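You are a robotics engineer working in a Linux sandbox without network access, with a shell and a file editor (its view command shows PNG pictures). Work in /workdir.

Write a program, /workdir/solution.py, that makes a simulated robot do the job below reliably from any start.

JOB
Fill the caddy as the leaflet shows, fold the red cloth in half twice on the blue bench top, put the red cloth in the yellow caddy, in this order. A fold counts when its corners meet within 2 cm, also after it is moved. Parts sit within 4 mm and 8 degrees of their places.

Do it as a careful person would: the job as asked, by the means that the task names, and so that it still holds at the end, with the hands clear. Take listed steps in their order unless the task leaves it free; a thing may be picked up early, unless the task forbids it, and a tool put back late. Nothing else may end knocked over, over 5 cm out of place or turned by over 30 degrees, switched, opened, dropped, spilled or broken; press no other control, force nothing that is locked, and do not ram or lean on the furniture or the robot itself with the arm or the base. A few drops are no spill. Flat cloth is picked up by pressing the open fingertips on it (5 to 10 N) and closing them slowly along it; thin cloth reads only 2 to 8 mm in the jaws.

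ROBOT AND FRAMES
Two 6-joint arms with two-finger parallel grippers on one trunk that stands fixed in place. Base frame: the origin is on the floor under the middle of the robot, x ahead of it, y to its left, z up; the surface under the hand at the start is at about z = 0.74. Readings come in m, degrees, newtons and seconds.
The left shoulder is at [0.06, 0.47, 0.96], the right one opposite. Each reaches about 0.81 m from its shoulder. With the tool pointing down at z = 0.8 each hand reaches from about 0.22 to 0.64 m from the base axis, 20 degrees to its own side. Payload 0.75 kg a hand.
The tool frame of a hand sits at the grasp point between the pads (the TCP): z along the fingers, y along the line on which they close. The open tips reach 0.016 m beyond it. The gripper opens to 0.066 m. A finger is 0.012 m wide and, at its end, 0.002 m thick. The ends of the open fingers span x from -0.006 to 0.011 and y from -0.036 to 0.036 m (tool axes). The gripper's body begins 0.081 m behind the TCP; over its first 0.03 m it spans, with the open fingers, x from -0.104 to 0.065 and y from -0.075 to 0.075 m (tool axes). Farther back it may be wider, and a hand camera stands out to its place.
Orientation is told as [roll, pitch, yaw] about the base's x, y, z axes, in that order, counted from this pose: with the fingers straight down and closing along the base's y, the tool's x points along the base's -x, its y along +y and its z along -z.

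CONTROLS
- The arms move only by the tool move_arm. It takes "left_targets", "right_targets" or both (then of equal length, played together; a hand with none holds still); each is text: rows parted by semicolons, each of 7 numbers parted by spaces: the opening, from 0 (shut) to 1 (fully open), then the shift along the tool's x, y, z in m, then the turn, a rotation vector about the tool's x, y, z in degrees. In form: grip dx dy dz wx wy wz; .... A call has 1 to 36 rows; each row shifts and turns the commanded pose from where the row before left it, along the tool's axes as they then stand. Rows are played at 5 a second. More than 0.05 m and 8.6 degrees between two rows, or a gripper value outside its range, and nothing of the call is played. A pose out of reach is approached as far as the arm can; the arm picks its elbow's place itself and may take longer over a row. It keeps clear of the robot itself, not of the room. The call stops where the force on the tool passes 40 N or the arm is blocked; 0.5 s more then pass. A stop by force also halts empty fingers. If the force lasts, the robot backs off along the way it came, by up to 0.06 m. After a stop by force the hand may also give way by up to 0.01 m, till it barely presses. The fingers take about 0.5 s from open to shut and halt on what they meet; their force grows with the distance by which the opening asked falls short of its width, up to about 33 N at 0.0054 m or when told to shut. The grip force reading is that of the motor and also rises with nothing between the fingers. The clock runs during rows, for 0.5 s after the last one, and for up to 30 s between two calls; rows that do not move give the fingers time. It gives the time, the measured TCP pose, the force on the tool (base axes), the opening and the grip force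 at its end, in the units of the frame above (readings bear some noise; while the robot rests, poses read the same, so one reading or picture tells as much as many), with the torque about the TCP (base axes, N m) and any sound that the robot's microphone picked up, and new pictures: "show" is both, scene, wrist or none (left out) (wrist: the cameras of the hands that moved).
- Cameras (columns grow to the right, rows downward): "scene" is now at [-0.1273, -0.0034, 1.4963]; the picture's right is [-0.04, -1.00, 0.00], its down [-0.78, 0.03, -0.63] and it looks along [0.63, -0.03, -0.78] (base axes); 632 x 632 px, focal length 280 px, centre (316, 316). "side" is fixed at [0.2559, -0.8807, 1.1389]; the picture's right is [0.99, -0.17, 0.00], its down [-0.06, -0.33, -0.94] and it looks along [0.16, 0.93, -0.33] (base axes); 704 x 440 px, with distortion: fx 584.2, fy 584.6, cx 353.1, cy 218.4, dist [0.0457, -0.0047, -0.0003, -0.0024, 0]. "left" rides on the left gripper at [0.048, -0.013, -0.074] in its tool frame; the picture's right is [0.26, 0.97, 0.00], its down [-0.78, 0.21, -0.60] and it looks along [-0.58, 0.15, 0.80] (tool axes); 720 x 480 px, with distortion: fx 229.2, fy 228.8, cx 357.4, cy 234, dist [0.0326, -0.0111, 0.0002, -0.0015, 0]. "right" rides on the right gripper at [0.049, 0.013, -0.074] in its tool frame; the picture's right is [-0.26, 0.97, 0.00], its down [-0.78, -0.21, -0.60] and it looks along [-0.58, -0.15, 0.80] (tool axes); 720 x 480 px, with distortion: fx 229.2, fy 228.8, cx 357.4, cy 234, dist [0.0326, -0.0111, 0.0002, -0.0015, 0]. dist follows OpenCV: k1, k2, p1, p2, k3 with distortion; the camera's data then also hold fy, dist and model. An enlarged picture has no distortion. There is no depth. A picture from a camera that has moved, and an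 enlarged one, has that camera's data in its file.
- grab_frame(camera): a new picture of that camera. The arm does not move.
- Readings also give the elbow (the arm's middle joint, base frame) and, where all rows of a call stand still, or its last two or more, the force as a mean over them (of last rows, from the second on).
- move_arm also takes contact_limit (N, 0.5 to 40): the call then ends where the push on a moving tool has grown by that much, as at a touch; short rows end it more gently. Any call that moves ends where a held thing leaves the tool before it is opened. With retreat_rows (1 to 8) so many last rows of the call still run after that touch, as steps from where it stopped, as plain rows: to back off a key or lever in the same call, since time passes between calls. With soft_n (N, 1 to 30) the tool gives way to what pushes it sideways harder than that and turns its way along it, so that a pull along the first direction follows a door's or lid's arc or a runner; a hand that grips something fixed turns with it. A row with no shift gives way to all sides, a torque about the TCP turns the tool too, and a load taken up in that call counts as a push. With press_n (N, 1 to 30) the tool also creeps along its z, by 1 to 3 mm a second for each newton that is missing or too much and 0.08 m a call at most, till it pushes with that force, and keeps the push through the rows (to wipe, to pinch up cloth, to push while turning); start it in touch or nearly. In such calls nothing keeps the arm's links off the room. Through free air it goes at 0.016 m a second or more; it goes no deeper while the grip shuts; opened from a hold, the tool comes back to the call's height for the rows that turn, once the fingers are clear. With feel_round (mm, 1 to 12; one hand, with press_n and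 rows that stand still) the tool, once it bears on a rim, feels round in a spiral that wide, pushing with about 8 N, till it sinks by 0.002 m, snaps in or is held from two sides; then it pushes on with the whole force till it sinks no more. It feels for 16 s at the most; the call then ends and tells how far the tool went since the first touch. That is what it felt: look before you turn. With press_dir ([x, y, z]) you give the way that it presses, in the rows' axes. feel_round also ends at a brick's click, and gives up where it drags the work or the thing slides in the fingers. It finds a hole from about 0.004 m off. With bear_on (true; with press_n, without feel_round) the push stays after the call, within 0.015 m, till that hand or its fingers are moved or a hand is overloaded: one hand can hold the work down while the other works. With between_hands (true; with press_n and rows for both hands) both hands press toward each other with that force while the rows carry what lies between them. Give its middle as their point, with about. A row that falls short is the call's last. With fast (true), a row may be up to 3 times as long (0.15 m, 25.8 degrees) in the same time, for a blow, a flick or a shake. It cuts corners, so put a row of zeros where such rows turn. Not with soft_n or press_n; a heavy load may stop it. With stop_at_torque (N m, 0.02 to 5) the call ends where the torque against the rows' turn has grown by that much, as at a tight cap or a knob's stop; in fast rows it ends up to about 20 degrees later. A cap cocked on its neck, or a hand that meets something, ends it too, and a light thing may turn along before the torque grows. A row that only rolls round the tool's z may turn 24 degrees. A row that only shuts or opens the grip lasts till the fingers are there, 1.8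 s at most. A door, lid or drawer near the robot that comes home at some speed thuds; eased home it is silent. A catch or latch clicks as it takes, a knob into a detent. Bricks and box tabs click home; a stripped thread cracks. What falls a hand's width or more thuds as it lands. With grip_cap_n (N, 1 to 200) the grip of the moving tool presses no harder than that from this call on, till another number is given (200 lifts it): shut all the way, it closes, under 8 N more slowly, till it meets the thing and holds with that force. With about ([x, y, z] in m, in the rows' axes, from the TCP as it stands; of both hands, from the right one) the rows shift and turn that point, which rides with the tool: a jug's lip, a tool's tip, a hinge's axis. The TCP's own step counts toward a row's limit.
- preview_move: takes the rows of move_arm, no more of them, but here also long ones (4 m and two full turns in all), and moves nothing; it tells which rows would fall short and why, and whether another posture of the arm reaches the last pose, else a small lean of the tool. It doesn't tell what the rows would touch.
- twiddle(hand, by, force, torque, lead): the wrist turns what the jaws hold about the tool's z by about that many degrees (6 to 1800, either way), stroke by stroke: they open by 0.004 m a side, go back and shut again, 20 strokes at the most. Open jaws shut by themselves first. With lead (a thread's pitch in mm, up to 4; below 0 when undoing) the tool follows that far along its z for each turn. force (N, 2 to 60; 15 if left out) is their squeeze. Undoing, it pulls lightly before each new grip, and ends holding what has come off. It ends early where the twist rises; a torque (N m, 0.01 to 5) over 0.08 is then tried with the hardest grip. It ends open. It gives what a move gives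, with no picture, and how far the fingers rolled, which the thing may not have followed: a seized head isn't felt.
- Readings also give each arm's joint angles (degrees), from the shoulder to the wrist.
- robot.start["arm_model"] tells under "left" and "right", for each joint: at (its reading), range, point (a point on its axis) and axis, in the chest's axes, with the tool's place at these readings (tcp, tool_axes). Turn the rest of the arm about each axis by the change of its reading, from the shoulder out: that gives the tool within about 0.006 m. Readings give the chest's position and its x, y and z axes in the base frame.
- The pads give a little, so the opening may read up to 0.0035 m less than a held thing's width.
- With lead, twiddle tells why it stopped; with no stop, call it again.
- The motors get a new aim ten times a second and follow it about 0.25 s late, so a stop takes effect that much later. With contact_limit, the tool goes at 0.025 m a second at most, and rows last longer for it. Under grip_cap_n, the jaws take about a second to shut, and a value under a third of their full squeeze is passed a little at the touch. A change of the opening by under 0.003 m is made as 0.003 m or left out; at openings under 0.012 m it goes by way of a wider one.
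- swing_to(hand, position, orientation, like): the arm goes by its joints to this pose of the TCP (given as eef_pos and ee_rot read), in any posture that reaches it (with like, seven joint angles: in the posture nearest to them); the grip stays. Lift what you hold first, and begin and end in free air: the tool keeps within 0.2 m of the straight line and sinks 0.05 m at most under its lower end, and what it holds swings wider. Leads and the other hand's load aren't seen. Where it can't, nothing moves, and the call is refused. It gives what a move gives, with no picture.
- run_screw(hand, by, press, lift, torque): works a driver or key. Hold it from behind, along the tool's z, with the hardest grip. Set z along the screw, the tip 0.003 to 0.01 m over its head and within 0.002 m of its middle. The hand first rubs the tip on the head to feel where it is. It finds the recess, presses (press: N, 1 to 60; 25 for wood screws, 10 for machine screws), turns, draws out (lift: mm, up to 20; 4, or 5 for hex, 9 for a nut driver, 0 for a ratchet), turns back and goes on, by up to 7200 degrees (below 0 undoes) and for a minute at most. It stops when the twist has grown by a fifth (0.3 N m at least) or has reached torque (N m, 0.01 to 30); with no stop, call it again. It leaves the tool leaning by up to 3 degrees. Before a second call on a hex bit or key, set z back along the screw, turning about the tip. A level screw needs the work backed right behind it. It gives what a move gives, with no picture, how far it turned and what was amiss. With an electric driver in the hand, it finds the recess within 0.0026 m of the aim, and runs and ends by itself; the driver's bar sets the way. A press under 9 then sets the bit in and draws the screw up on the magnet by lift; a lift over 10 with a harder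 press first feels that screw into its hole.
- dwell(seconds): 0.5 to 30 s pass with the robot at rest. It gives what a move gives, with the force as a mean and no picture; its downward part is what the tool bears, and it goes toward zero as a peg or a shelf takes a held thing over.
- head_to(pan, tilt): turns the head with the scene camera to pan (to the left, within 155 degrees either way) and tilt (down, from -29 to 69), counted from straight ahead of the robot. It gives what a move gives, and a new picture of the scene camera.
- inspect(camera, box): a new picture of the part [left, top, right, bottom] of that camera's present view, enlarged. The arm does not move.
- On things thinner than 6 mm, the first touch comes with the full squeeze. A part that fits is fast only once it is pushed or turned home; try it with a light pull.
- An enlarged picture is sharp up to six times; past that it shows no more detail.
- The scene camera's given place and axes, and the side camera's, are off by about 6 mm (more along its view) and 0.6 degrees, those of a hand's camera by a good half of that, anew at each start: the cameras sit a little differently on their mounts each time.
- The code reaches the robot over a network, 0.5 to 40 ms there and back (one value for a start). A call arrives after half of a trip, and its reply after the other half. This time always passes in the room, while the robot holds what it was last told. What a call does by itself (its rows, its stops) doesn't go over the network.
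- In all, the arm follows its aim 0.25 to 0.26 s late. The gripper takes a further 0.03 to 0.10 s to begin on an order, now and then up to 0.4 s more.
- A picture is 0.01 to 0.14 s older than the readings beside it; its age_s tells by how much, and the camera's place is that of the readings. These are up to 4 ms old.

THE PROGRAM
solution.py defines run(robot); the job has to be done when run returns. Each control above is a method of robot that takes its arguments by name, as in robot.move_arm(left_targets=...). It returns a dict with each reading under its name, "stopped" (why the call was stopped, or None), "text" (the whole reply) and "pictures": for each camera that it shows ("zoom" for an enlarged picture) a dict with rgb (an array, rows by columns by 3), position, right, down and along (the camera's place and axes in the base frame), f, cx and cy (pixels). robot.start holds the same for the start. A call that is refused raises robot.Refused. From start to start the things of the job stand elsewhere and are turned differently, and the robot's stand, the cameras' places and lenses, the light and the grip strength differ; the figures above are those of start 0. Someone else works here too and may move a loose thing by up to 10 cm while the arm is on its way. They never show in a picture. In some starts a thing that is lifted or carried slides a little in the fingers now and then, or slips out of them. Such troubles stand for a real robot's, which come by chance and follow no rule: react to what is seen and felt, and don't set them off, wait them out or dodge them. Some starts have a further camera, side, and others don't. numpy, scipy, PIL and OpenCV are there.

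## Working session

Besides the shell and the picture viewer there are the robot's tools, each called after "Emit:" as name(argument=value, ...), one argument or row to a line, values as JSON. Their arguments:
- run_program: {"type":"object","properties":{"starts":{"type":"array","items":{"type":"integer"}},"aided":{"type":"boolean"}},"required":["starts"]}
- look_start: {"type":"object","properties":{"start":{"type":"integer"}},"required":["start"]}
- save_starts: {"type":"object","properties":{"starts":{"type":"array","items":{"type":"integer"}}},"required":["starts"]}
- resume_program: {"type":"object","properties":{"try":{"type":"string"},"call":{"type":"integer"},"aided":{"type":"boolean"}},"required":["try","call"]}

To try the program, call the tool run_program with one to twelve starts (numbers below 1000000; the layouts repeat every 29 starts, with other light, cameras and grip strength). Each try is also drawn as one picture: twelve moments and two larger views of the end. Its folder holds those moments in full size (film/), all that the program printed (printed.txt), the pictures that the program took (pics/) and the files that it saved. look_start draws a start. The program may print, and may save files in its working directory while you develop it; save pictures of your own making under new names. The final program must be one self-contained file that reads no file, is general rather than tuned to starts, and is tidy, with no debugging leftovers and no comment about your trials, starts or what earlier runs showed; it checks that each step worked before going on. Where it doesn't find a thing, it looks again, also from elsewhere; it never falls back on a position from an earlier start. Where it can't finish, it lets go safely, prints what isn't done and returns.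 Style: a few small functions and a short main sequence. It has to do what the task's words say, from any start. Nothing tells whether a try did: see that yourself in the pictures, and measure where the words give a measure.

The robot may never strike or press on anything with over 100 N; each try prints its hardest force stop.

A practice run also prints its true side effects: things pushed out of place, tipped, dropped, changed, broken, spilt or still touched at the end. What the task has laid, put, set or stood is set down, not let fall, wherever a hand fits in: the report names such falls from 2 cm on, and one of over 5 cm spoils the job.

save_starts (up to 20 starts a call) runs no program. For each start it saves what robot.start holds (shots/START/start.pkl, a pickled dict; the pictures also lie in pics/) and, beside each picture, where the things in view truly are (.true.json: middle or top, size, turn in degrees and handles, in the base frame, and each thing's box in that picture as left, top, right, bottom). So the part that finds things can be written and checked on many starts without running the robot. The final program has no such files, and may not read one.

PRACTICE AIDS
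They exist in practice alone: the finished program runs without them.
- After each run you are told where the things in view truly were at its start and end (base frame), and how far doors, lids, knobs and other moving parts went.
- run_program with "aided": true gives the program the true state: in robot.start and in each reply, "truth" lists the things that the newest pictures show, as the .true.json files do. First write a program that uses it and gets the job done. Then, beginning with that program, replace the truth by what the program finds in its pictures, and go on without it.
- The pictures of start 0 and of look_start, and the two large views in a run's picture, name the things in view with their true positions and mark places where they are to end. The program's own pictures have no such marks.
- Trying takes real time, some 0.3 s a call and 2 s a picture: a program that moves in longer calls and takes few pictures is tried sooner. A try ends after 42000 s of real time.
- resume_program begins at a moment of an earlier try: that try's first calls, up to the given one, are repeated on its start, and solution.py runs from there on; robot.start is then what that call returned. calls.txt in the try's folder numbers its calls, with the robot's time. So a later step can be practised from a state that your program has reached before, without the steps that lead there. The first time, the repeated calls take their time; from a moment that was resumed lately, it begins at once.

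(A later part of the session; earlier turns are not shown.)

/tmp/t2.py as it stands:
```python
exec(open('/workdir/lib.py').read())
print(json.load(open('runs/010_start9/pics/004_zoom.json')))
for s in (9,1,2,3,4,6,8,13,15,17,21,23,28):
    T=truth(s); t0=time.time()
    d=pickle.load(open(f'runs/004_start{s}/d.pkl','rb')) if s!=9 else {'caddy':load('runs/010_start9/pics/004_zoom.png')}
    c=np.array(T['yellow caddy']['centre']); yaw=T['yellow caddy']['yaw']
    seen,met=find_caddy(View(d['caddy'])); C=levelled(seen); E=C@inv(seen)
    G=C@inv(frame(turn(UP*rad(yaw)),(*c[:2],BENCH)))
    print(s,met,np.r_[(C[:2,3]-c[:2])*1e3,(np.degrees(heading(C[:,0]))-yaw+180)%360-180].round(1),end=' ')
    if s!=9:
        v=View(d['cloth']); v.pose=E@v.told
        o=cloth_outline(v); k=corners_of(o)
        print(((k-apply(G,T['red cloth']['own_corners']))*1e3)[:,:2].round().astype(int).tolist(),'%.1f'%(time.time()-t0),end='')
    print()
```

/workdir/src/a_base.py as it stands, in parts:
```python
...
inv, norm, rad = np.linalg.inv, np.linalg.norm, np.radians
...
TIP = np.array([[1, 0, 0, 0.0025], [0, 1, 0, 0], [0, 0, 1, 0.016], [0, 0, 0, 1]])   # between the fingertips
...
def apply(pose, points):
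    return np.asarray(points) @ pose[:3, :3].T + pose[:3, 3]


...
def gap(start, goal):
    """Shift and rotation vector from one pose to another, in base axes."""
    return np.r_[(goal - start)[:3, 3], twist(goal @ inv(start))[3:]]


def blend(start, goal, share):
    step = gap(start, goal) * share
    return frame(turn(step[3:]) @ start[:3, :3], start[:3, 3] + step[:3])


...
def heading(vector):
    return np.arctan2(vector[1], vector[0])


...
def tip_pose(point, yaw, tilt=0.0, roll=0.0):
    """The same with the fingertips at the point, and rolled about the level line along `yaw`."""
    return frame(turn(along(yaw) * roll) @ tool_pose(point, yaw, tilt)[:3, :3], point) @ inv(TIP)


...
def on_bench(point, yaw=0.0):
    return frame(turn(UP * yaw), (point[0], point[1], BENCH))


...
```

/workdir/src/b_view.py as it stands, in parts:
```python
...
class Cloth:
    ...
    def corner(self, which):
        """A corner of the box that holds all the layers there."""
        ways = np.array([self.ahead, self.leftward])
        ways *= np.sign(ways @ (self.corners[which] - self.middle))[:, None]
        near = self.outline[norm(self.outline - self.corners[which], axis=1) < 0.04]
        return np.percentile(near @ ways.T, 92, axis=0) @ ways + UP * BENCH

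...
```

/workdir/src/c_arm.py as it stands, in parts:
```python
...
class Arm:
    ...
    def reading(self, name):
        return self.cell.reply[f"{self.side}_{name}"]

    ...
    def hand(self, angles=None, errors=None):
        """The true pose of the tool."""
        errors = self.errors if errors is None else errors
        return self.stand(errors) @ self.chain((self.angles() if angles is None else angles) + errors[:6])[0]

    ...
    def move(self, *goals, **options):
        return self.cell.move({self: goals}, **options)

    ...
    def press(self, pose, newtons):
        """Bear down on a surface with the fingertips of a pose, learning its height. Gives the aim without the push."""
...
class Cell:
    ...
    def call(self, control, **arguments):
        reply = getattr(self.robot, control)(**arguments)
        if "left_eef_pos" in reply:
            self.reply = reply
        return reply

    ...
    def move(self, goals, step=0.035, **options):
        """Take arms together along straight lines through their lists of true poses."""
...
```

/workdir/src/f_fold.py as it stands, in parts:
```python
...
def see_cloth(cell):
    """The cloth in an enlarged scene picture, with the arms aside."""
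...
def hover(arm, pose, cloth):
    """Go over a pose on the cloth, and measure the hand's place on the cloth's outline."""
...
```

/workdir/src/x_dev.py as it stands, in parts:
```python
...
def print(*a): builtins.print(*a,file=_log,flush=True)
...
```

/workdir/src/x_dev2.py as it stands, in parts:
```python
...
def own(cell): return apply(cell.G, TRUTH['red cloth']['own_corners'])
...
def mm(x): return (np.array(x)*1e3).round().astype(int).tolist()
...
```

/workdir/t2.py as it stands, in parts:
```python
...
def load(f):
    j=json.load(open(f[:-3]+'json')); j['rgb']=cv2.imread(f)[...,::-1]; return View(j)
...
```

```bash
cd /workdir; cat src/e_haul.py src/x_dev.py src/x_dev2.py src/r4.py src/g1.py src/h4.py; cat mk.sh c1.sh c2.sh m7.py lay.py
```

```text
# ---------------------------------------------------------------- sliding the caddy

BERTH = on_bench((0.4, -0.16))      # where the left hand reaches the caddy's bay, clear of the parts
PIVOT = frame(origin=(0.06, 0, 0))  # the filled caddy turns most readily about this point
WALL_GRIPS = np.array([             # in the caddy's frame; none leans over the parts
    tip_pose((x, y, 0.013 + 0.008 * np.sin(tilt)), yaw, tilt)
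    for xs, ys, yaws, tilts in [([-0.128], (-0.08, 0, 0.06), (90, -90), (0, 15, 30)),
                                ((-0.085, -0.04), (-0.122, 0.122), [0], (0, 15, 30)),
                                ([-0.04], (-0.122, 0.122), [180], [0]), ([-0.08], (-0.122, 0.122), [180], (0, 15))]
    for x, y, yaw, tilt in itertools.product(xs, ys, rad(yaws), rad(tilts))])


def find_clutter(cell):
    """Points of the bench that something other than the filled caddy covers."""
    view = overview(cell)
    covered = np.float32(colours(view) != "bench")
    own = [caddy_corners(cell.caddy, 0.008), *(corners_round(part, seat(cell.caddy, part), 0.005) for part in PARTS)]
    for points in own:
        cv2.fillConvexPoly(covered, cv2.convexHull(view.pixel(points).astype(np.int32)), 0)
    points = np.array(list(itertools.product(np.arange(0.18, 0.76, 0.01), np.arange(-0.8, 0.3, 0.01), [BENCH])))
    return points[sample(cv2.blur(covered, (5, 5)), view.pixel(points)[None])[0] > 0.6]


def routes(start, goal):
    """Ways for the caddy, as poses a short step apart: its pivot goes by a third place, and it turns on the way."""
    (first, last), yaw = ((pose @ PIVOT)[:2, 3] for pose in (start, goal)), heading(start[:, 0])
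    spin = heading((inv(start) @ goal)[:, 0])
    places = [first, last, *itertools.product((0.42, 0.46, 0.5), (min(first[1], last[1]) - 0.04, (first[1] + last[1]) / 2))]
    spins = [spin] if abs(spin) < rad(140) else [spin, spin - 2 * np.pi * np.sign(spin)]
    for spin, via, share in itertools.product(spins, places, (0, 0.5, 1)):
        stops, steps = np.array([[*first, yaw], [*via, yaw + spin * share], [*last, yaw + spin]]), []
        for a, b in itertools.pairwise(stops):
            steps += list(np.linspace(a, b, int(np.ceil(norm((b - a) / [0.02, 0.02, rad(7)]))), endpoint=False))
        yield np.array([on_bench(step, step[2]) @ inv(PIVOT) for step in steps + [stops[-1]]])


def grip_costs(arm, route):
    """For each step of a route and each wall grip: how hard it wrings the fingers; inf where the arm can't follow."""
    hands = route[:, None] @ WALL_GRIPS
    points, wrists = hands[..., :3, 3], hands[..., :3, 3] - WRIST * hands[..., :3, 2]
    stretch, outward = norm(wrists - arm.shoulder, axis=-1), unit((wrists - arm.shoulder)[..., :2])
    lean, spin = ((hands[..., :2, 2] * outward).sum(-1), np.cross(hands[..., :3, 1], UP)[..., :2])
    fine = ((0.22 + 0.5 * lean < stretch) & (stretch < 0.575) & ((spin * outward).sum(-1) > np.cos(rad(150)))
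            & (np.minimum(points, (points + wrists) / 2)[..., 0] > 0.29))
    weights = apply_each(route, np.array([[[0.04, 0, 0]]]))[0, :, 0]
    shifts, turns = np.diff(weights, axis=0), np.diff(np.unwrap([heading(pose[:, 0]) for pose in route]))
    lengths = np.hypot(norm(shifts, axis=1), 0.1 * turns)[:, None]
    torques = 0.1 ** 2 * turns[:, None] + np.cross(weights[1:, None] - points[1:], shifts[:, None])[..., 2]
    return np.where(fine[1:] & fine[:-1], lengths * (1 + np.abs(lean[1:]) + (torques / lengths / 0.08) ** 4), np.inf)


def plan_haul(arm, route, clutter):
    """The cost of a route with its best grips, the first of these, and the part of the route that it serves."""
    totals, lasts = np.zeros(len(WALL_GRIPS)), np.zeros(len(WALL_GRIPS), int)
    for costs in grip_costs(arm, route)[::-1]:
        change = totals > totals.min() + 0.5
        totals, lasts = costs + np.where(change, totals.min() + 0.5, totals), np.where(change, 1, lasts + 1)
    swept = (np.abs(apply_each(inv(route), clutter[None])[0, ..., :2]) < 0.145).all(-1).any(0)
    return totals.min() + 0.05 * swept.sum(), WALL_GRIPS[totals.argmin()], route[:lasts[totals.argmin()] + 1]


def haul(cell, goal, clutter):
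    """Slide the caddy to a pose by its wall."""
    arm = cell.right
    for _ in range(7):
        if norm(gap(cell.caddy, goal) / np.repeat([0.02, rad(10)], 3)) < 1:
            return
        cost, grip, route = min((plan_haul(arm, route, clutter) for route in routes(cell.caddy, goal)), key=lambda plan: plan[0])
        print('haul',round(cost,2),len(route),grip[:3,3],np.degrees([heading(grip[:,1])-np.pi/2,np.arccos(-grip[2,2])]).round(),route[-1][:2,3],round(np.degrees(heading(route[-1][:,0])))) #DEV
        if cost == np.inf:
            break
        try:
            slide_by_wall(arm, route @ grip)
        except Trouble as trouble:
            print(f"{trouble}; trying again")
        arm.jaws(0.2, 0.3)
        arm.move(arm.raised(arm.hand(), 0.04), arm.raised(arm.hand(), 0.15), step=0.02)
        survey(cell)
        caddy_truth(cell,route[-1]) #DEV
    raise Trouble("the caddy doesn't slide to its place")


def slide_by_wall(arm, hands):
    """Pinch the caddy's wall with the first of these poses and go through the others."""
    arm.swing(arm.raised(hands[0], 0.16))
    arm.jaws(0.3)
    before = arm.hand()
    if arm.sight() is None or norm(gap(before, arm.hand())[:3]) > 0.02:
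        raise Trouble("the caddy isn't where it was")
    arm.move(arm.raised(hands[0], 0.04))
    arm.settle(arm.raised(hands[0], 0.025), 0.003)
    arm.move(hands[0], step=0.01)
    arm.jaws(0, 0, grip_cap_n=200)
    say(arm,'wall',hands[0]) #DEV
    if not 0.002 < arm.reading("finger_gap") < 0.009:
        raise Trouble("the fingers missed the caddy's wall")
    arm.move(*hands[1:], hands[-1])
    say(arm,'hauled',hands[-1]) #DEV


import pickle
np.set_printoptions(precision=3,suppress=True,linewidth=170)
TRUTH={}
import builtins
_log=open('log.txt','w')
def print(*a): builtins.print(*a,file=_log,flush=True)
_call=Cell.call
def _note(r):
    for t in r.get('truth') or []: TRUTH[t['name']+('T' if 'top' in t else '')]=t
def _spy(self,control,**a):
    r=_call(self,control,**a); _note(r)
    if r.get('stopped'): print('STOP',r['time_s'],r['stopped'])
    extra=[l for l in r['text'].split('\n') if not l.startswith(('left_','right_','time_s','chest','head pan','truth','left joints','right joints','stopped','stops so')) and l.strip()]
    if extra and control in ('move_arm','swing_to'): print('TEXT',r.get('time_s'),' | '.join(extra)[:260])
    return r
Cell.call=_spy
U=np.repeat([1e3,57.3],3)
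TAB=np.array([[0.455, -0.2, 0.384, 0.258], [0.51, -0.227, 0.398, 0.266], [0.509, -0.284, 0.399, 0.239], [0.534, -0.249, 0.385, 0.236], [0.44, -0.045, 0.404, 0.432], [0.511, -0.257, 0.401, 0.272], [0.56, -0.494, 0.455, 0.02], [0.455, -0.35, 0.384, 0.06], [0.557, -0.21, 0.459, 0.298], [0.496, -0.358, 0.41, 0.104], [0.455, -0.2, 0.41, 0.204], [0.471, -0.299, 0.384, 0.208], [0.474, -0.45, 0.415, 0.072], [0.505, -0.15, 0.447, 0.284], [0.455, -0.3, 0.387, 0.146], [0.487, -0.394, 0.405, 0.165], [0.507, -0.344, 0.383, 0.118], [0.455, -0.2, 0.415, 0.232], [0.51, -0.259, 0.407, 0.264], [0.481, -0.324, 0.418, 0.088], [0.539, -0.256, 0.397, 0.171], [0.447, -0.406, 0.377, 0.079], [0.526, -0.317, 0.388, 0.114], [0.48, -0.354, 0.385, 0.134], [0.483, -0.216, 0.386, 0.219], [0.455, -0.2, 0.403, 0.221], [0.473, -0.22, 0.414, 0.266], [0.488, -0.237, 0.413, 0.227], [0.565, -0.34, 0.419, 0.154]])
def layout():
    return int(np.argmin(norm(TAB-[*TRUTH['yellow caddy']['centre'][:2],*TRUTH['red cloth']['centre'][:2]],axis=1)))
def say(arm,tag='',goal=None):
    H=arm.hand()
    print(tag,arm.side[0],'t',arm.cell.reply['time_s'],H[:3,3],'' if goal is None else (gap(goal,H)*U).round(1),'F',arm.reading('force'),'gap',arm.reading('finger_gap'),arm.reading('gripper_force'))
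def to_scene(cell):
    t=TRUTH['yellow caddy']; return cell.caddy@inv(frame(turn(UP*rad(t['yaw'])),(*t['centre'][:2],BENCH)))
def cloth_old(cell,tag='',pic=True):
    if not hasattr(cell,'cbox'):
        m=np.array(TRUTH['red cloth']['centre']); cell.cbox=m+np.array([[-.2,.25,0],[.2,-.25,0],[.2,.25,.12],[-.2,-.25,0]])
    if pic: cell.scene(cell.cbox)
    t=TRUTH['red cloth']; c=apply(cell.G,t['own_corners'])
    print(tag,'cloth',(c-[0,0,.74]).__mul__(1000).round().astype(int).tolist(),t['top_z'],t.get('lies_open')); return c

def guarded(f):
    def run(robot):
        try: f(robot)
        except Exception:
            import traceback; print(traceback.format_exc()[-700:])
    return run
N={'purple':'purple capped bottle','blue':'blue capped bottle','green':'green capped bottle','red':'red capped bottle','spirit':'small spirit bottle','thermometer':'thermometer case','marker':'black labelling marker'}
D=[]
def keep(tag,v,arm,part,**more):
    D.append(dict(tag=tag,k=part.name,rgb=cv2.imencode('.png',v.rgb.astype(np.uint8))[1],pose=v.pose,focal=v.focal,centre=v.centre,dist=v.dist,hand=arm.hand(),truth=dict(TRUTH.get(N[part.name],{})),caddy=arm.cell.caddy,**more))
    pickle.dump(D[-1],open('d.pkl','ab'))
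def err(cell,part,pose):
    t=TRUTH.get(N[part.name])
    if not t: return ''
    return ((apply(pose,UP*part.height/2)-apply(cell.G,t['centre']))*1e3).round(1),round((np.degrees(heading(pose[:,0])-heading(cell.G[:,0]))-t['yaw']+90+180)%360-180),t['tilt']
def again(robot):
    """pop the next queued experiment and rebuild the cell of its try"""
    import os,types
    jobs=eval(open('/workdir/queue.txt').read())
    here=np.array(robot.start['left_joint angles']); t=robot.start['time_s']
    for i,(name,kw) in enumerate(jobs):
        if not any(abs(float(l.split()[1])-t)<.11 and 'swing_to' in l for l in open(f'/workdir/runs/{name}/calls.txt') if l[0].isdigit()): continue
        try: os.close(os.open(f'/workdir/q/{i}',os.O_CREAT|os.O_EXCL)); break
        except FileExistsError: pass
    print('JOB',i,name,kw)
    cell=Cell(types.SimpleNamespace(start=pickle.load(open(f"/workdir/shots/{name.split('start')[1]}/start.pkl",'rb')))); cell.robot,cell.reply=robot,robot.start
    s=pickle.load(open(f"/workdir/runs/{kw.pop('state',name)}/{kw.pop('file','state')}.pkl","rb")); cell.caddy,cell.G,cell.scene_error=s['caddy'],s['G'],s['se']
    for a,e in zip(cell.arms,s['errors']): a.errors,a.doubt,a.aim,a.leaning=e; a.grip=.45
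    cell.lenses['scene']=View(cell.call('head_to',pan=0,tilt=50)['pictures']['scene'])
    return cell,kw
V=dict(skew=0,off=0,inset=.019,op=.7,pull=.02,far=.66,tail=0)
def own(cell): return apply(cell.G, TRUTH['red cloth']['own_corners'])
def spread(c): return int(round(1e3*max(norm(a-b) for a in c for b in c)))
def mm(x): return (np.array(x)*1e3).round().astype(int).tolist()
def cloth_truth(cell,tag,seen=None,pic=False,F=None):
    if not TRUTH: return
    if pic:
        m=apply(cell.G,TRUTH['red cloth']['centre']); t=cell.left.tip(); m=(m+t)/2 if t[2]<1.06 else m; m[2]=.8; cell.scene(m+np.array([[-.15,.25,-.06],[.15,-.25,0],[.15,.2,.14],[-.15,-.25,-.06]]))
    c=own(cell); t=TRUTH['red cloth']
    print('C',tag,cell.reply['time_s'],mm(c[0]-[0,0,BENCH]),'rel',mm(c[1:]-c[0]),'S',spread(c),'pairs',spread(c[[0,3]]),spread(c[[1,2]]),t['top_z'],t['lies_open'],
      '' if F is None else ('inF',mm(apply(inv(F),c)[:,:2].mean(0)),mm(apply(inv(F),apply(cell.G,t['corners']))[:,:2])))
    if seen is not None: print('  seen',mm((seen.corners-apply(cell.G,t['corners'])[[np.argmin(norm(apply(cell.G,t['corners'])-k,axis=1)) for k in seen.corners]])[:,:2]),'box-own',mm((seen.corner(0)-c[0])[:2]),mm((seen.corner(1)-c[1])[:2]),'size',mm([seen.depth,seen.width]),round(np.degrees(heading(seen.ahead))))
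def intool(arm):
    if TRUTH: print('  tool',mm(apply(inv(arm.hand()@TIP),own(arm.cell))),arm.reading('finger_gap'),arm.reading('gripper_force'))
def caddy_truth(cell,pose):
    if not TRUTH: return
    t=TRUTH['yellow caddyT']; T=cell.G@frame(turn(UP*rad(t['yaw'])),(*t['top'][:2],BENCH))@frame(origin=(.028,0,0))
    print('caddy',T[:2,3],t['yaw'],'off plan',(gap(pose,T)*U).round()[[0,1,5]],'seen',(gap(T,cell.caddy)*U).round()[[0,1,5]],[np.r_[e[0][:2],e[1]].round().astype(int).tolist() for p in PARTS for e in [err(cell,p,seat(T,p))] if e])
def begin(robot,arms=(0,1)):
    cell=Cell(robot); _note(robot.start); k=layout(); survey(cell); cell.G=to_scene(cell)
    for i in arms: calibrate(cell.arms[i]); cell.arms[i].park()
    return cell,k
def save(cell,name='state'): pickle.dump(dict(errors=[(a.errors,a.doubt,a.aim,a.leaning) for a in cell.arms],caddy=cell.caddy,G=cell.G,se=cell.scene_error),open(name+'.pkl','wb'))
def start_no(robot):
    import glob
    for f in glob.glob('/workdir/shots/*/start.pkl'):
        s=pickle.load(open(f,'rb'))
        if s['left_joint angles']==robot.start['left_joint angles'] and np.allclose(s['pictures']['scene']['position'],robot.start['pictures']['scene']['position'],atol=1e-5): return int(f.split('/')[-2])
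    return -1
@guarded
def run(robot):
    cell,kw=again(robot)
    for a in cell.arms: a.grip=1
    globals()[kw.pop('f')](cell,**kw)
@guarded
def run(robot):
    cell,k=begin(robot); V['bench']=1
    V.update({6:dict(),12:dict(skew=.004),21:dict(skew=.004),16:dict(),19:dict(skew=.008),22:dict(),23:dict(skew=.008),28:dict(skew=.004),14:dict(skew=.008),15:dict(),7:dict(skew=.004),9:dict(skew=.008)}.get(k,{})); print(k,V)
    first_fold(cell); see_cloth(cell); save(cell)
    second_fold(cell); see_cloth(cell); save(cell,'state2')
    lay_in(cell)
def ab(cell,poses):
    cell.call('grab_frame',camera='scene'); c=own(cell); out=[]
    for arm,n,f in ((cell.left,0,3),(cell.right,1,2)):
        u=unit(c[f]-c[n]); t=arm.tip(); out.append(np.array([(t-c[n])@u,(c[f]-t)@u]))
    return np.array(out)
def try_pinch(cell,roll=0,op=.7,N=8,off=0,inset=.019):
    cloth=see_cloth(cell); poses={}
    for arm, near, far, side in ((cell.left, 0, 3, 1), (cell.right, 1, 2, -1)):
        point = (cloth.corners[far]+cloth.corners[near])/2 if cloth.corners[near][0]>.255 else cloth.corners[far] + unit(cloth.corners[near] - cloth.corners[far]) * cloth.depth / 2
        point=point-cloth.ahead*off
        point = cloth.rim(point - cloth.leftward * side * 0.03, cloth.leftward * side) - cloth.leftward * side * inset - UP * 0.001
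        poses[arm] = leaned(pinch_pose(arm, point, heading(-cloth.leftward * side)),cloth.leftward*rad(roll))
        hover(arm, poses[arm], cloth)
    light={}
    for arm,pose in poses.items():
        arm.jaws(op); light[arm]=arm.press(pose,N)
    A=ab(cell,poses); r0=[gap(poses[a],a.hand())[3:]@cloth.leftward*57.3 for a in poses]
    openings = np.linspace(op, 0.18, int((op - 0.18) / 0.06) + 1)[1:]
    cell.play({arm: [(shifted(arm.aim, - UP * 0.0002 * (i % 2)), x) for i, x in enumerate(openings)] for arm in poses})
    B=ab(cell,poses)
    cell.play({arm: [(light[arm], 0.18), (shifted(light[arm], UP * 0.0005), 0.18)] for arm in poses})
    clench(cell, poses); C=ab(cell,poses)
    print('Q',roll,op,N,off,inset,*[f"| {mm(A[i,0]-A[i,1])} r{r0[i]:.1f} {mm(A[i]-B[i])} {mm(A[i]-C[i])} ={mm(C[i,0]-C[i,1])} g{a.reading('finger_gap')*1e4:.0f}" for i,a in enumerate(poses)])
    cell.play({arm: [(shifted(arm.loaded(arm.aim, -UP * 6), UP * 0.0002 * (i % 2)), x) for i, x in enumerate(np.linspace(0, op+.15, 12))] for arm in poses})
    for arm in poses: rise(arm)
@guarded
def run(robot):
    cell,k=begin(robot)
    for kw in [dict(),dict(roll=1.5),dict(roll=-1.5),dict(off=.006),dict(off=-.006),dict(op=1),dict(op=.5),dict(N=5),dict()]:
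        try_pinch(cell,**kw)
#!/bin/bash
cd /workdir; cat src/a_base.py src/b_view.py src/b_item.py src/c_arm.py $(for f in "$@"; do echo src/$f.py; done) > solution.py; python3 -m py_compile solution.py; date
#!/bin/bash
# c1.sh run 'starts' regex width
for k in $2; do echo "== $k"; grep -E "$3" /workdir/runs/$1_start$k/log.txt | uniq | sed "s/, /,/g; s/  */ /g; s/\],\[/ /g; s/[][]//g" | cut -c1-${4:-100}; done
#!/bin/bash
# c2.sh 'runs' regex width
for r in $1; do for d in /workdir/runs/${r}_*; do echo "== $(basename $d)"; grep -E "$2" $d/log.txt | uniq | sed "s/, /,/g; s/  */ /g; s/\],\[/ /g; s/[][]//g" | cut -c1-${3:-100}; done; done
import sys,glob,cv2,numpy as np
# m7.py size last kinds run... : the last pictures of these kinds, one row per try
h,n=int(sys.argv[1]),int(sys.argv[2]); rows=[]
for r in sys.argv[4:]:
  for d in sorted(glob.glob(f'runs/{r}*') if '_' not in r else [f'runs/{r}']):
    fs=[f for f in sorted(glob.glob(d+'/pics/*.png')) if f.split('_')[-1][:-4] in sys.argv[3].split(',')][-n:]; row=[]
    for f in fs:
        im=cv2.imread(f)
        if im.shape[1]>im.shape[0]: im=im[40:340,210:510]
        im=cv2.resize(im,(h,h),interpolation=cv2.INTER_AREA); t=d[5:].replace('start','')+':'+f.split('/')[-1][:3]
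        cv2.putText(im,t,(3,14),0,0.4,(0,0,0),3); cv2.putText(im,t,(3,14),0,0.4,(0,255,255),1); row.append(im)
    rows.append(np.hstack(row+[np.zeros((h,h,3),np.uint8)]*(n-len(row))))
k=max(1,1900//(h*n)) if len(rows)>4 else 1; rows+=[rows[0]*0]*(-len(rows)%k)
cv2.imwrite('v/a.png',np.vstack([np.hstack(rows[i:i+k]) for i in range(0,len(rows),k)]))
import json,glob,numpy as np,cv2
def things(k):
    T={}
    for f in glob.glob(f'shots/{k}/pics/*.true.json'):
        j=json.load(open(f))
        for t in (j if isinstance(j,list) else j.get('things',j)): T[t['name']+('T' if 'top' in t else '')]=t
    return T
if __name__=='__main__':
  ims=[]
  for k in range(29):
    T=things(k); S=300; im=np.full((int(.75*S),int(1.3*S),3),255,np.uint8)
    px=lambda p:(int((0.55-p[1])*S),int((0.85-p[0])*S))
    def rect(c,sz,yaw,col,fill=-1):
        a=np.radians(yaw); R=np.array([[np.cos(a),-np.sin(a)],[np.sin(a),np.cos(a)]]); P=[px(np.array(c[:2])+R@(np.array(s)*sz[:2])/2) for s in ((1,1),(1,-1),(-1,-1),(-1,1))]
        cv2.fillPoly(im,[np.array(P)],col)
    b=T['blue bench topT']; rect(b['top'],np.array(b['size']),b['yaw'],(240,220,200))
    c=T['yellow caddy']; rect(c['centre'],np.array(c['size']),c['yaw'],(0,100,140)); d=T['yellow caddyT']; rect(d['top'],np.array(d['size']),d['yaw'],(60,220,240))
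    for n in ('pen stand','leaflet'):
        if n in T: rect(T[n]['centre'],np.array(T[n]['size']),T[n]['yaw'],(120,120,120))
    cv2.fillPoly(im,[np.array([px(p) for p in T['red cloth']['own_corners']])],(120,120,240))
    for y in (.47,-.47): cv2.circle(im,px((.06,y)),int(.588*S),(0,160,0),1)
    cv2.putText(im,str(k),(3,18),0,.6,(0,0,0),2); ims.append(im)
    print(k,c['centre'][:2],c['yaw'],end=' | ')
  ims+=[ims[0]*0]
  cv2.imwrite('v/a.png',np.vstack([np.hstack(ims[i:i+5]) for i in range(0,30,5)]))
```

View /workdir/start0/pics/000_scene.png

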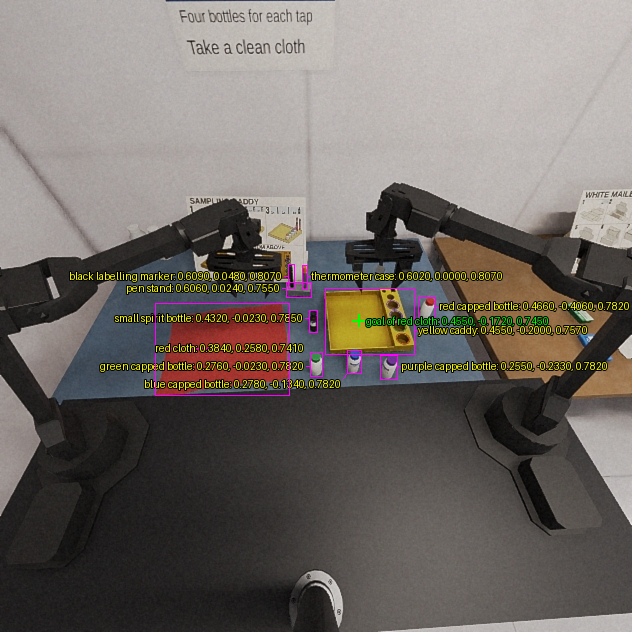

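```bash
cd /workdir; for r in 077 078 079; do for d in runs/${r}_*; do echo == $d; cut -c1-220 $d/log.txt | tail -14; done; done; tail -12 runs/077_*/calls.txt | cut -c1-200
```

```text
== runs/077_start16
STOP 107.2 stopped in row 1 (left hand): the force on the tool passed its limit at 40 N (the readings are from after the stop); the commanded pose is now the measured one
e
    self.move(goal)
    ~~~~~~~~~^^^^^^
  File "solution.py", line 590, in move
    return self.cell.move({self: goals}, **options)
           ~~~~~~~~~~~~~~^^^^^^^^^^^^^^^^^^^^^^^^^^
  File "solution.py", line 776, in move
    return self.play({arm: [(aim, arm.grip) for aim in arm.aims(path)] for arm, path in paths.items()}, **options)
           ~~~~~~~~~^^^^^^^^^^^^^^^^^^^^^^^^^^^^^^^^^^^^^^^^^^^^^^^^^^^^^^^^^^^^^^^^^^^^^^^^^^^^^^^^^^^^^^^^^^^^^^
  File "solution.py", line 760, in play
    raise Trouble(stop)
<run_path>.Trouble: stopped in row 1 (left hand): the force on the tool passed its limit at 40 N (the readings are from after the stop); the commanded pose is now the measured one

== runs/078_start22
JOB 1 069_start22 {'f': 'fold2', 'by': 0.005, 'gx': 0.075}
C see 73.3 [322, 399, 3] rel [[-30, -381, 1], [-23, -389, -2], [3, -16, -2]] S 390 pairs 16 11 0.759 0.51 
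  seen [[0, 0], [6, -6], [2, 2], [8, 7]] box-own [-4, 0] [-3, -6] size [151, 388] -3
sight left 51 152 [ 1.3 -0.9 -2.7 -0.2 -0.2 -0.3]
F slid [[-8, -31, 3], [0, -46, 1], [29, -410, 4], [37, -418, 1]] d [-38, 376] S 390 0.066
F shut [[-8, -31, 3], [0, -46, 1], [29, -410, 4], [37, -418, 1]] d [-38, 376] S 390 0.0
  tool [[85, 5, 1], [46, -305, 217], [38, -310, 225], [77, -6, 11]] 0.0 23.2
F apex [[-8, -31, 3], [0, -46, 1], [29, -410, 4], [37, -418, 1]] d [-38, 376] S 390 0.0
F mid [[-8, -31, 3], [0, -46, 1], [29, -410, 4], [37, -418, 1]] d [-38, 376] S 390 0.0
F laid [[-8, -31, 3], [0, -46, 1], [29, -410, 4], [37, -418, 1]] d [-38, 376] S 390 0.0
  tool [[117, 331, 101], [79, -34, 0], [71, -43, 1], [109, 316, 99]] 0.0 23.1
tip [108, -377, 13]
F open [[-8, -31, 3], [0, -46, 1], [29, -410, 4], [37, -418, 1]] d [-38, 376] S 390 0.066
F end [[-8, -31, 3], [0, -46, 1], [29, -410, 4], [37, -418, 1]] d [-38, 376] S 390 0.066
== runs/079_start15
JOB 2 069_start15 {'f': 'fold2', 'by': 0.005, 'gx': 0.06, 'r1': 45}
C see 73.6 [309, 435, 3] rel [[-3, -383, 0], [5, -393, -2], [8, -18, -2]] S 393 pairs 20 14 0.757 0.52 
  seen [[-4, -1], [-3, 0], [6, 2], [6, 8]] box-own [-6, -2] [-5, -11] size [154, 392] 1
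sight left 50 160 [ 0.8 -1.9 -4.2 -0.4 -0.3 -0.2]
F slid [[0, -5, 1], [8, -23, 0], [-5, -386, 3], [4, -396, 1]] d [5, 377] S 391 0.0659
F shut [[5, -7, 24], [12, -18, 9], [-5, -382, 3], [4, -393, 1]] d [9, 375] S 387 0.0029
  tool [[54, 17, -28], [62, -278, 204], [53, -286, 212], [47, 17, -10]] 0.0029 25.8
F apex [[2, -200, 179], [12, -197, 165], [-5, -379, 3], [4, -390, 1]] d [8, 186] S 260 0.0026
F mid [[11, -326, 103], [18, -311, 93], [-5, -379, 3], [4, -390, 1]] d [15, 66] S 122 0.0026
F laid [[8, -380, 10], [8, -357, 14], [-10, -378, 3], [-1, -389, 1]] d [14, 15] S 36 0.0026
  tool [[48, -28, -23], [66, -31, -16], [57, -40, -23], [48, -9, -9]] 0.0026 25.9
tip [56, -344, 13]
F end [[7, -381, 6], [7, -358, 8], [-10, -378, 3], [-1, -389, 1]] d [13, 14] S 33 0.0262
65 87.4 s move_arm
66 88.7 s move_arm
67 92.9 s move_arm
68 93.8 s move_arm
69 95.0 s move_arm
70 96.3 s head_to
71 102.0 s move_arm
72 103.5 s move_arm
73 104.8 s move_arm
74 105.5 s move_arm
75 106.3 s move_arm
76 107.2 s move_arm
```

```bash
cd /workdir; for d in runs/076_*; do echo == $d; grep '^Q' $d/log.txt | sed 's/, /,/g; s/ r-\?[0-9.]*//g'| cut -c1-130; done
```

```text
== runs/076_start12
Q 0 0.7 8 0 0.019 | 2 [17,18] [21,22] =3 g26 | -9 [18,18] [18,23] =-3 g26
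Q 1.5 0.7 8 0 0.019 | -4 [14,18] [16,19] =0 g26 | -6 [17,18] [19,23] =-1 g26
Q -1.5 0.7 8 0 0.019 | -6 [18,16] [17,18] =-4 g26 | -6 [17,16] [19,20] =-5 g26
Q 0 0.7 8 0.006 0.019 | -15 [16,20] [11,21] =-5 g22 | -19 [18,27] [9,28] =0 g22
Q 0 0.7 8 -0.006 0.019 | 13 [34,18] [38,16] =-8 g19 | -13 [16,4] [20,0] =-32 g26
Q 0 1 8 0 0.019 | -2 [31,30] [33,36] =2 g26 | 0 [17,27] [18,23] =5 g22
== runs/076_start16
Q 0 0.7 8 0 0.019 | 9 [31,20] [36,17] =-10 g21 | -2 [17,19] [19,24] =2 g24
Q 1.5 0.7 8 0 0.019 | 3 [21,16] [23,18] =-2 g24 | 6 [17,15] [23,19] =3 g24
Q -1.5 0.7 8 0 0.019 | 1 [18,16] [20,15] =-4 g24 | 0 [17,13] [18,18] =1 g24
Q 0 0.7 8 0.006 0.019 | -4 [18,20] [19,19] =-4 g24 | -3 [17,17] [16,21] =1 g24
Q 0 0.7 8 -0.006 0.019 | 20 [16,18] [12,21] =28 g24 | 22 [18,27] [15,32] =39 g21
Q 0 1 8 0 0.019 | 9 [24,29] [26,30] =13 g32 | -28 [28,-3] [25,3] =-51 g24
== runs/076_start19
Q 0 0.7 8 0 0.019 | -5 [16,18] [23,21] =-6 g26 | -3 [17,18] [22,24] =-1 g26
Q 1.5 0.7 8 0 0.019 | 3 [16,16] [22,12] =-7 g23 | -2 [15,16] [18,21] =1 g26
Q -1.5 0.7 8 0 0.019 | -6 [15,14] [17,16] =-8 g26 | -1 [17,12] [22,17] =-6 g26
Q 0 0.7 8 0.006 0.019 | -10 [19,18] [17,17] =-10 g23 | -16 [18,19] [13,23] =-6 g26
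Q 0 0.7 8 -0.006 0.019 | 13 [30,17] [36,25] =2 g21 | 6 [15,19] [22,16] =1 g26
Q 0 1 8 0 0.019 | 12 [-3,32] [-2,30] =44 g26 | -2 [26,25] [21,24] =1 g26
== runs/076_start28
Q 0 0.7 8 0 0.019 | 0 [27,21] [32,17] =-15 g20 | 6 [16,18] [22,17] =2 g20
Q 1.5 0.7 8 0 0.019 | -1 [-22,15] [-24,21] =44 g0 | 3 [17,20] [27,18] =-6 g26
Q -1.5 0.7 8 0 0.019 | -3 [18,18] [24,18] =-9 g26 | 3 [17,9] [20,13] =-4 g26
Q 0 0.7 8 0.006 0.019 | -10 [12,18] [14,15] =-9 g26 | -12 [18,18] [13,23] =-3 g26
Q 0 0.7 8 -0.006 0.019 | 10 [31,19] [37,21] =-6 g22 | 12 [20,20] [12,16] =15 g14
Q 0 1 8 0 0.019 | -1 [25,12] [20,14] =-7 g24 | -2 [19,37] [20,46] =24 g26
```

```bash
cd /workdir; cat > src/h5.py <<'EOF'
def slide_test(cell,N=7,builtin=0):
    arm,cloth=cell.left,see_cloth(cell)
    brink=apply(cell.G,[.4,.62,.74])[1]
    touch=tip_pose((cloth.depth/2,-.067,.003),np.pi/2)
    strip=on_bench(cloth.corner(0),heading(cloth.ahead))
    hover(arm,strip@touch,cloth); light=arm.press(strip@touch,3 if builtin else N)
    end=on_bench((.31,brink+.045))
    for s in np.linspace(0,1,7):
        F=blend(strip,end,s)
        if builtin:
            arm.move(F@touch,step=.015,press_n=N)
        elif s: arm.move(F@touch,step=.015)
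        cell.call('grab_frame',camera='scene')
        print('s',round(s,2),(gap(F@touch,arm.hand())*U).round(1),arm.reading('force'),mm(apply(inv(arm.hand()@TIP),own(cell))[[0,1],:2]))
EOF
cat > queue.txt <<'EOF'
[('069_start22',dict(f='slide_test')),('069_start22',dict(f='slide_test',N=14)),('069_start22',dict(f='slide_test',N=6,builtin=1))]
EOF
rm -f q/*; ./mk.sh d_fill e_haul f_fold x_dev x_dev2 h5 r4
```

```text
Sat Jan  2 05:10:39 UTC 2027
```

Emit:
resume_program(
  try="069_start22",
  call=50,
  aided=true,
)

```text
start 22: the program ran to its end; ended at 88 s after 22 calls; force stops 0; side effects: tap cloth is still touched; picture: runs/080_start22/film.png
truly, at the start (base frame, m): red capped bottle middle [0.297, -0.306, 0.782], turned -107.0 degrees; green capped bottle middle [0.274, -0.135, 0.782], turned -90.0 degrees; blue capped bottle middle [0.319, -0.209, 0.782], turned -173.0 degrees; purple capped bottle middle [0.34, -0.522, 0.782], turned 178.0 degrees; small spirit bottle middle [0.29, -0.4, 0.785], turned 161.0 degrees; thermometer case middle [0.663, -0.127, 0.807], turned -81.0 degrees; black labelling marker middle [0.655, -0.08, 0.807], turned -81.0 degrees; red cloth middle [0.388, 0.114, 0.741], its own corners [[0.209, 0.29, 0.741], [0.261, -0.089, 0.742], [0.558, -0.057, 0.741], [0.506, 0.321, 0.741]], 100% lying open; blue bench top top [0.56, 0.005, 0.74], turned -90.0 degrees; yellow caddy top [0.554, -0.321, 0.745], turned 172.0 degrees; yellow caddy middle [0.526, -0.317, 0.757], turned 172.0 degrees; pen stand middle [0.659, -0.104, 0.755], turned -81.0 degrees; leaflet middle [0.727, 0.201, 0.873], turned -99.0 degrees
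truly, at the end (base frame, m): red capped bottle middle [0.297, -0.306, 0.782], turned -107.0 degrees; green capped bottle middle [0.274, -0.135, 0.782], turned -90.0 degrees; blue capped bottle middle [0.319, -0.209, 0.782], turned -173.0 degrees; purple capped bottle middle [0.34, -0.522, 0.782], turned 178.0 degrees; small spirit bottle middle [0.29, -0.4, 0.785], turned 161.0 degrees; thermometer case middle [0.663, -0.127, 0.807], turned -81.0 degrees; black labelling marker middle [0.655, -0.08, 0.807], turned -81.0 degrees; red cloth middle [0.376, 0.424, 0.742], its own corners [[0.285, 0.618, 0.743], [0.321, 0.237, 0.744], [0.33, 0.229, 0.741], [0.292, 0.604, 0.741]], 53% lying open; blue bench top top [0.56, 0.005, 0.74], turned -90.0 degrees; yellow caddy top [0.554, -0.321, 0.745], turned 172.0 degrees
```

Emit:
resume_program(
  try="069_start22",
  call=50,
  aided=true,
)

```text
start 22: the program ran to its end; ended at 90 s after 24 calls; force stops 0; side effects: tap cloth is still touched; picture: runs/081_start22/film.png
truly, at the start (base frame, m): red capped bottle middle [0.297, -0.306, 0.782], turned -107.0 degrees; green capped bottle middle [0.274, -0.135, 0.782], turned -90.0 degrees; blue capped bottle middle [0.319, -0.209, 0.782], turned -173.0 degrees; purple capped bottle middle [0.34, -0.522, 0.782], turned 178.0 degrees; small spirit bottle middle [0.29, -0.4, 0.785], turned 161.0 degrees; thermometer case middle [0.663, -0.127, 0.807], turned -81.0 degrees; black labelling marker middle [0.655, -0.08, 0.807], turned -81.0 degrees; red cloth middle [0.388, 0.114, 0.741], its own corners [[0.209, 0.29, 0.741], [0.261, -0.089, 0.742], [0.558, -0.057, 0.741], [0.506, 0.321, 0.741]], 100% lying open; blue bench top top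 [0.56, 0.005, 0.74], turned -90.0 degrees; yellow caddy top [0.554, -0.321, 0.745], turned 172.0 degrees; yellow caddy middle [0.526, -0.317, 0.757], turned 172.0 degrees; pen stand middle [0.659, -0.104, 0.755], turned -81.0 degrees; leaflet middle [0.727, 0.201, 0.873], turned -99.0 degrees
truly, at the end (base frame, m): red capped bottle middle [0.297, -0.306, 0.782], turned -107.0 degrees; green capped bottle middle [0.274, -0.135, 0.782], turned -90.0 degrees; blue capped bottle middle [0.319, -0.209, 0.782], turned -173.0 degrees; purple capped bottle middle [0.34, -0.522, 0.782], turned 178.0 degrees; small spirit bottle middle [0.29, -0.4, 0.785], turned 161.0 degrees; thermometer case middle [0.663, -0.127, 0.807], turned -81.0 degrees; black labelling marker middle [0.655, -0.08, 0.807], turned -81.0 degrees; red cloth middle [0.372, 0.45, 0.742], its own corners [[0.29, 0.648, 0.743], [0.309, 0.266, 0.743], [0.318, 0.256, 0.741], [0.296, 0.633, 0.741]], 52% lying open; blue bench top top [0.56, 0.005, 0.74], turned -90.0 degrees; yellow caddy top [0.554, -0.321, 0.745], turned 172.0 degrees
```

Emit:
resume_program(
  try="069_start22",
  call=50,
  aided=true,
)

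```text
start 22: the program ran to its end; ended at 89 s after 23 calls; force stops 0; side effects: tap cloth is still touched; picture: runs/082_start22/film.png
truly, at the start (base frame, m): red capped bottle middle [0.297, -0.306, 0.782], turned -107.0 degrees; green capped bottle middle [0.274, -0.135, 0.782], turned -90.0 degrees; blue capped bottle middle [0.319, -0.209, 0.782], turned -173.0 degrees; purple capped bottle middle [0.34, -0.522, 0.782], turned 178.0 degrees; small spirit bottle middle [0.29, -0.4, 0.785], turned 161.0 degrees; thermometer case middle [0.663, -0.127, 0.807], turned -81.0 degrees; black labelling marker middle [0.655, -0.08, 0.807], turned -81.0 degrees; red cloth middle [0.388, 0.114, 0.741], its own corners [[0.209, 0.29, 0.741], [0.261, -0.089, 0.742], [0.558, -0.057, 0.741], [0.506, 0.321, 0.741]], 100% lying open; blue bench top top [0.56, 0.005, 0.74], turned -90.0 degrees; yellow caddy top [0.554, -0.321, 0.745], turned 172.0 degrees; yellow caddy middle [0.526, -0.317, 0.757], turned 172.0 degrees; pen stand middle [0.659, -0.104, 0.755], turned -81.0 degrees; leaflet middle [0.727, 0.201, 0.873], turned -99.0 degrees
truly, at the end (base frame, m): red capped bottle middle [0.297, -0.306, 0.782], turned -107.0 degrees; green capped bottle middle [0.274, -0.135, 0.782], turned -90.0 degrees; blue capped bottle middle [0.319, -0.209, 0.782], turned -173.0 degrees; purple capped bottle middle [0.34, -0.522, 0.782], turned 178.0 degrees; small spirit bottle middle [0.29, -0.4, 0.785], turned 161.0 degrees; thermometer case middle [0.663, -0.127, 0.807], turned -81.0 degrees; black labelling marker middle [0.655, -0.08, 0.807], turned -81.0 degrees; red cloth middle [0.359, 0.453, 0.742], its own corners [[0.285, 0.654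, 0.743], [0.29, 0.271, 0.743], [0.299, 0.261, 0.741], [0.29, 0.639, 0.741]], 52% lying open; blue bench top top [0.56, 0.005, 0.74], turned -90.0 degrees; yellow caddy top [0.554, -0.321, 0.745], turned 172.0 degrees
```

```bash
cd /workdir; ./c2.sh "080 081 082" '^(s |JOB|STOP|TEXT|Trou|<run)' 200
```

```text
== 080_start22
JOB 0 069_start22 {'f': 'slide_test'}
s 0.0  5.1 -0.3 -0.8 -0.2 0.1 0.8 -6.3,1.1,9.6 -69,75 314,88
s 0.17 -5.2 0.7 -0.6 0.7 0.8 -0.8 8.8,-4.4,-0.3 -50,83 332,61
s 0.33  0. -1.5 -1.4 -0.5 0. 0.1 8.0,-3.6,1.9 -51,84 332,65
s 0.5 -0.3 1.9 -1. 0.4 0.2 -0.4 6.8,-2.1,-0.2 -49,83 332,61
s 0.67  0. -1.1 -0.5 -0. 0.1 0.6 -6.9,-1.0,4.4 -43,85 339,64
s 0.83 -1.7 1.2 -0. 0.1 0.2 -0.1 -7.2,-3.0,3.8 -21,85 360,51
s 1.0  0.3 -0.3 -0.7 -0.3 -0.1 -0.1 -7.5,-3.7,5.9 -21,85 360,50
== 081_start22
JOB 1 069_start22 {'f': 'slide_test','N': 14}
s 0.0 -3.1 1.8 -0.8 0.2 0.2 -0.6 5.1,-1.9,20.5 -65,69 317,71
s 0.17 -2.5 0. -0.6 0.1 0.8 0.1 8.6,-5.6,6.3 -59,73 324,75
s 0.33 -0.5 -2.3 -1.3 -0. 0.1 -0.5 8.8,-3.8,6.5 -58,74 325,71
s 0.5 -2.9 1.9 -1.5 -0.1 -0.1 0.2 9.7,-3.1,4.7 -57,74 325,72
s 0.67  1.5 -1. -1.3 0.1 0.1 -0.1 -6.4,-3.1,11.3 -57,74 326,72
s 0.83 -0.9 -0. -0.8 -0.3 0.4 0.3 -7.5,-4.9,6.0 -55,75 327,68
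s 1.0 -4.2 1. -0.1 0.1 0.6 0.1 -7.1,-4.0,3.7 -49,76 333,58
== 082_start22
JOB 2 069_start22 {'f': 'slide_test','N': 6,'builtin': 1}
s 0.0 -1.2 1.4 -1.8 0.1 0. -0.1 10.1,-3.1,-0.3 -65,77 316,76
s 0.17  1.8 -5.6 -2.4 -0.7 -0.6 -0.3 6.2,-6.0,10.3 -66,77 316,93
s 0.33 -0.2 1.6 -2. 0.3 -0.1 -0.5 8.4,-5.1,8.2 -65,77 317,90
s 0.5  1.1 -0.9 -2.5 -0.3 -0.1 0.  8.2,-3.4,9.6 -66,76 317,96
s 0.67  0. 2.6 -2.2 0.1 -0. 0.2 -6.9,-3.0,7.2 -65,76 317,95
s 0.83 -1. -2.6 -2.1 -0.3 0.7 -0.2 -6.4,-4.4,13.1 -62,78 320,92
s 1.0 -3.7 0.7 -1.8 0.2 0.7 0.1 -7.4,-6.6,8.3 -56,81 327,78
```

```bash
cd /workdir; cat t2.py | head -30; for k in 6 21 15 14; do grep head_to runs/069_start$k/calls.txt; ls runs/069_start$k/pics | tail -8 | tr '\n' ' '; echo; done
```

```text
import json,glob,cv2,numpy as np,re
ns={}
exec(''.join(open(f'src/{n}.py').read() for n in ('a_base','b_view')),ns); globals().update(ns)
def load(f):
    j=json.load(open(f[:-3]+'json')); j['rgb']=cv2.imread(f)[...,::-1]; return View(j)
if __name__=='__main__':
  can=np.full((900,1400,3),255,np.uint8)
  for k,col in ((6,(0,0,255)),(15,(0,160,0)),(19,(255,0,0)),(28,(0,0,0))):
    f=[f for f in sorted(glob.glob(f'runs/069_start{k}/pics/*_zoom.png')) if int(f[-12:-9])>26][0]
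    v=load(f); c=Cloth(v); C=c.corners
    for i in range(4):
        a,b=C[[0,3,0,1][i]],C[[1,2,3,2][i]]; u=unit(b-a); n=np.cross(UP,u)
        s=(c.outline-a)@u; d=(c.outline-a)@n; m=(np.abs(d)<.02)&(s>0)&(s<norm(b-a)); o=np.argsort(s[m]); s,d=s[m][o],d[m][o]
        d=np.convolve(d,np.ones(7)/7,'same')
        for x,y in zip(s,d): cv2.circle(can,(int(20+x*3500),int(110+220*i-y*8000)),1,col,-1)
  for x in range(0,400,20): cv2.line(can,(int(20+x*3.5),0),(int(20+x*3.5),900),(220,220,220)); cv2.putText(can,str(x),(int(20+x*3.5),12),0,.4,(0,0,0))
  cv2.imwrite('v/a.png',can)
3 5.5 s head_to
96 120.4 s head_to
111_zoom.json 111_zoom.png 112_scene.json 112_scene.png 115_left.json 115_left.png 122_left.json 122_left.png 
3 5.5 s head_to
104 128.1 s head_to
122_zoom.json 122_zoom.png 123_scene.json 123_scene.png 126_left.json 126_left.png 132_left.json 132_left.png 
3 5.4 s head_to
87 111.4 s head_to
103_zoom.json 103_zoom.png 104_scene.json 104_scene.png 107_left.json 107_left.png 113_left.json 113_left.png 
3 5.8 s head_to
89 110.8 s head_to
102_scene.json 102_scene.png 103_zoom.json 103_zoom.png 104_scene.json 104_scene.png 107_left.json 107_left.png 
```

```bash
cd /workdir; cat > t22.py <<'EOF'
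from t2 import *
ims=[]
for k in (6,21,15,14,16,22):
    n=[int(l.split()[0]) for l in open(f'runs/069_start{k}/calls.txt') if 'head_to' in l]
    if len(n)<2: continue
    f=f'runs/069_start{k}/pics/{n[1]:03d}_scene.png'
    fs=[g for g in sorted(glob.glob(f'runs/069_start{k}/pics/*_scene.png')) if abs(json.load(open(g[:-3]+'json'))['along'][1])>.2]
    if not fs: continue
    im=cv2.imread(fs[0]); ims.append(cv2.resize(im[130:430,100:500],(600,450),interpolation=cv2.INTER_CUBIC))
cv2.imwrite('v/a.png',np.vstack([np.hstack(ims[:3]),np.hstack((ims[3:]+ims)[:3])]))
EOF
python3 t22.py
```

```text
(no output)
```

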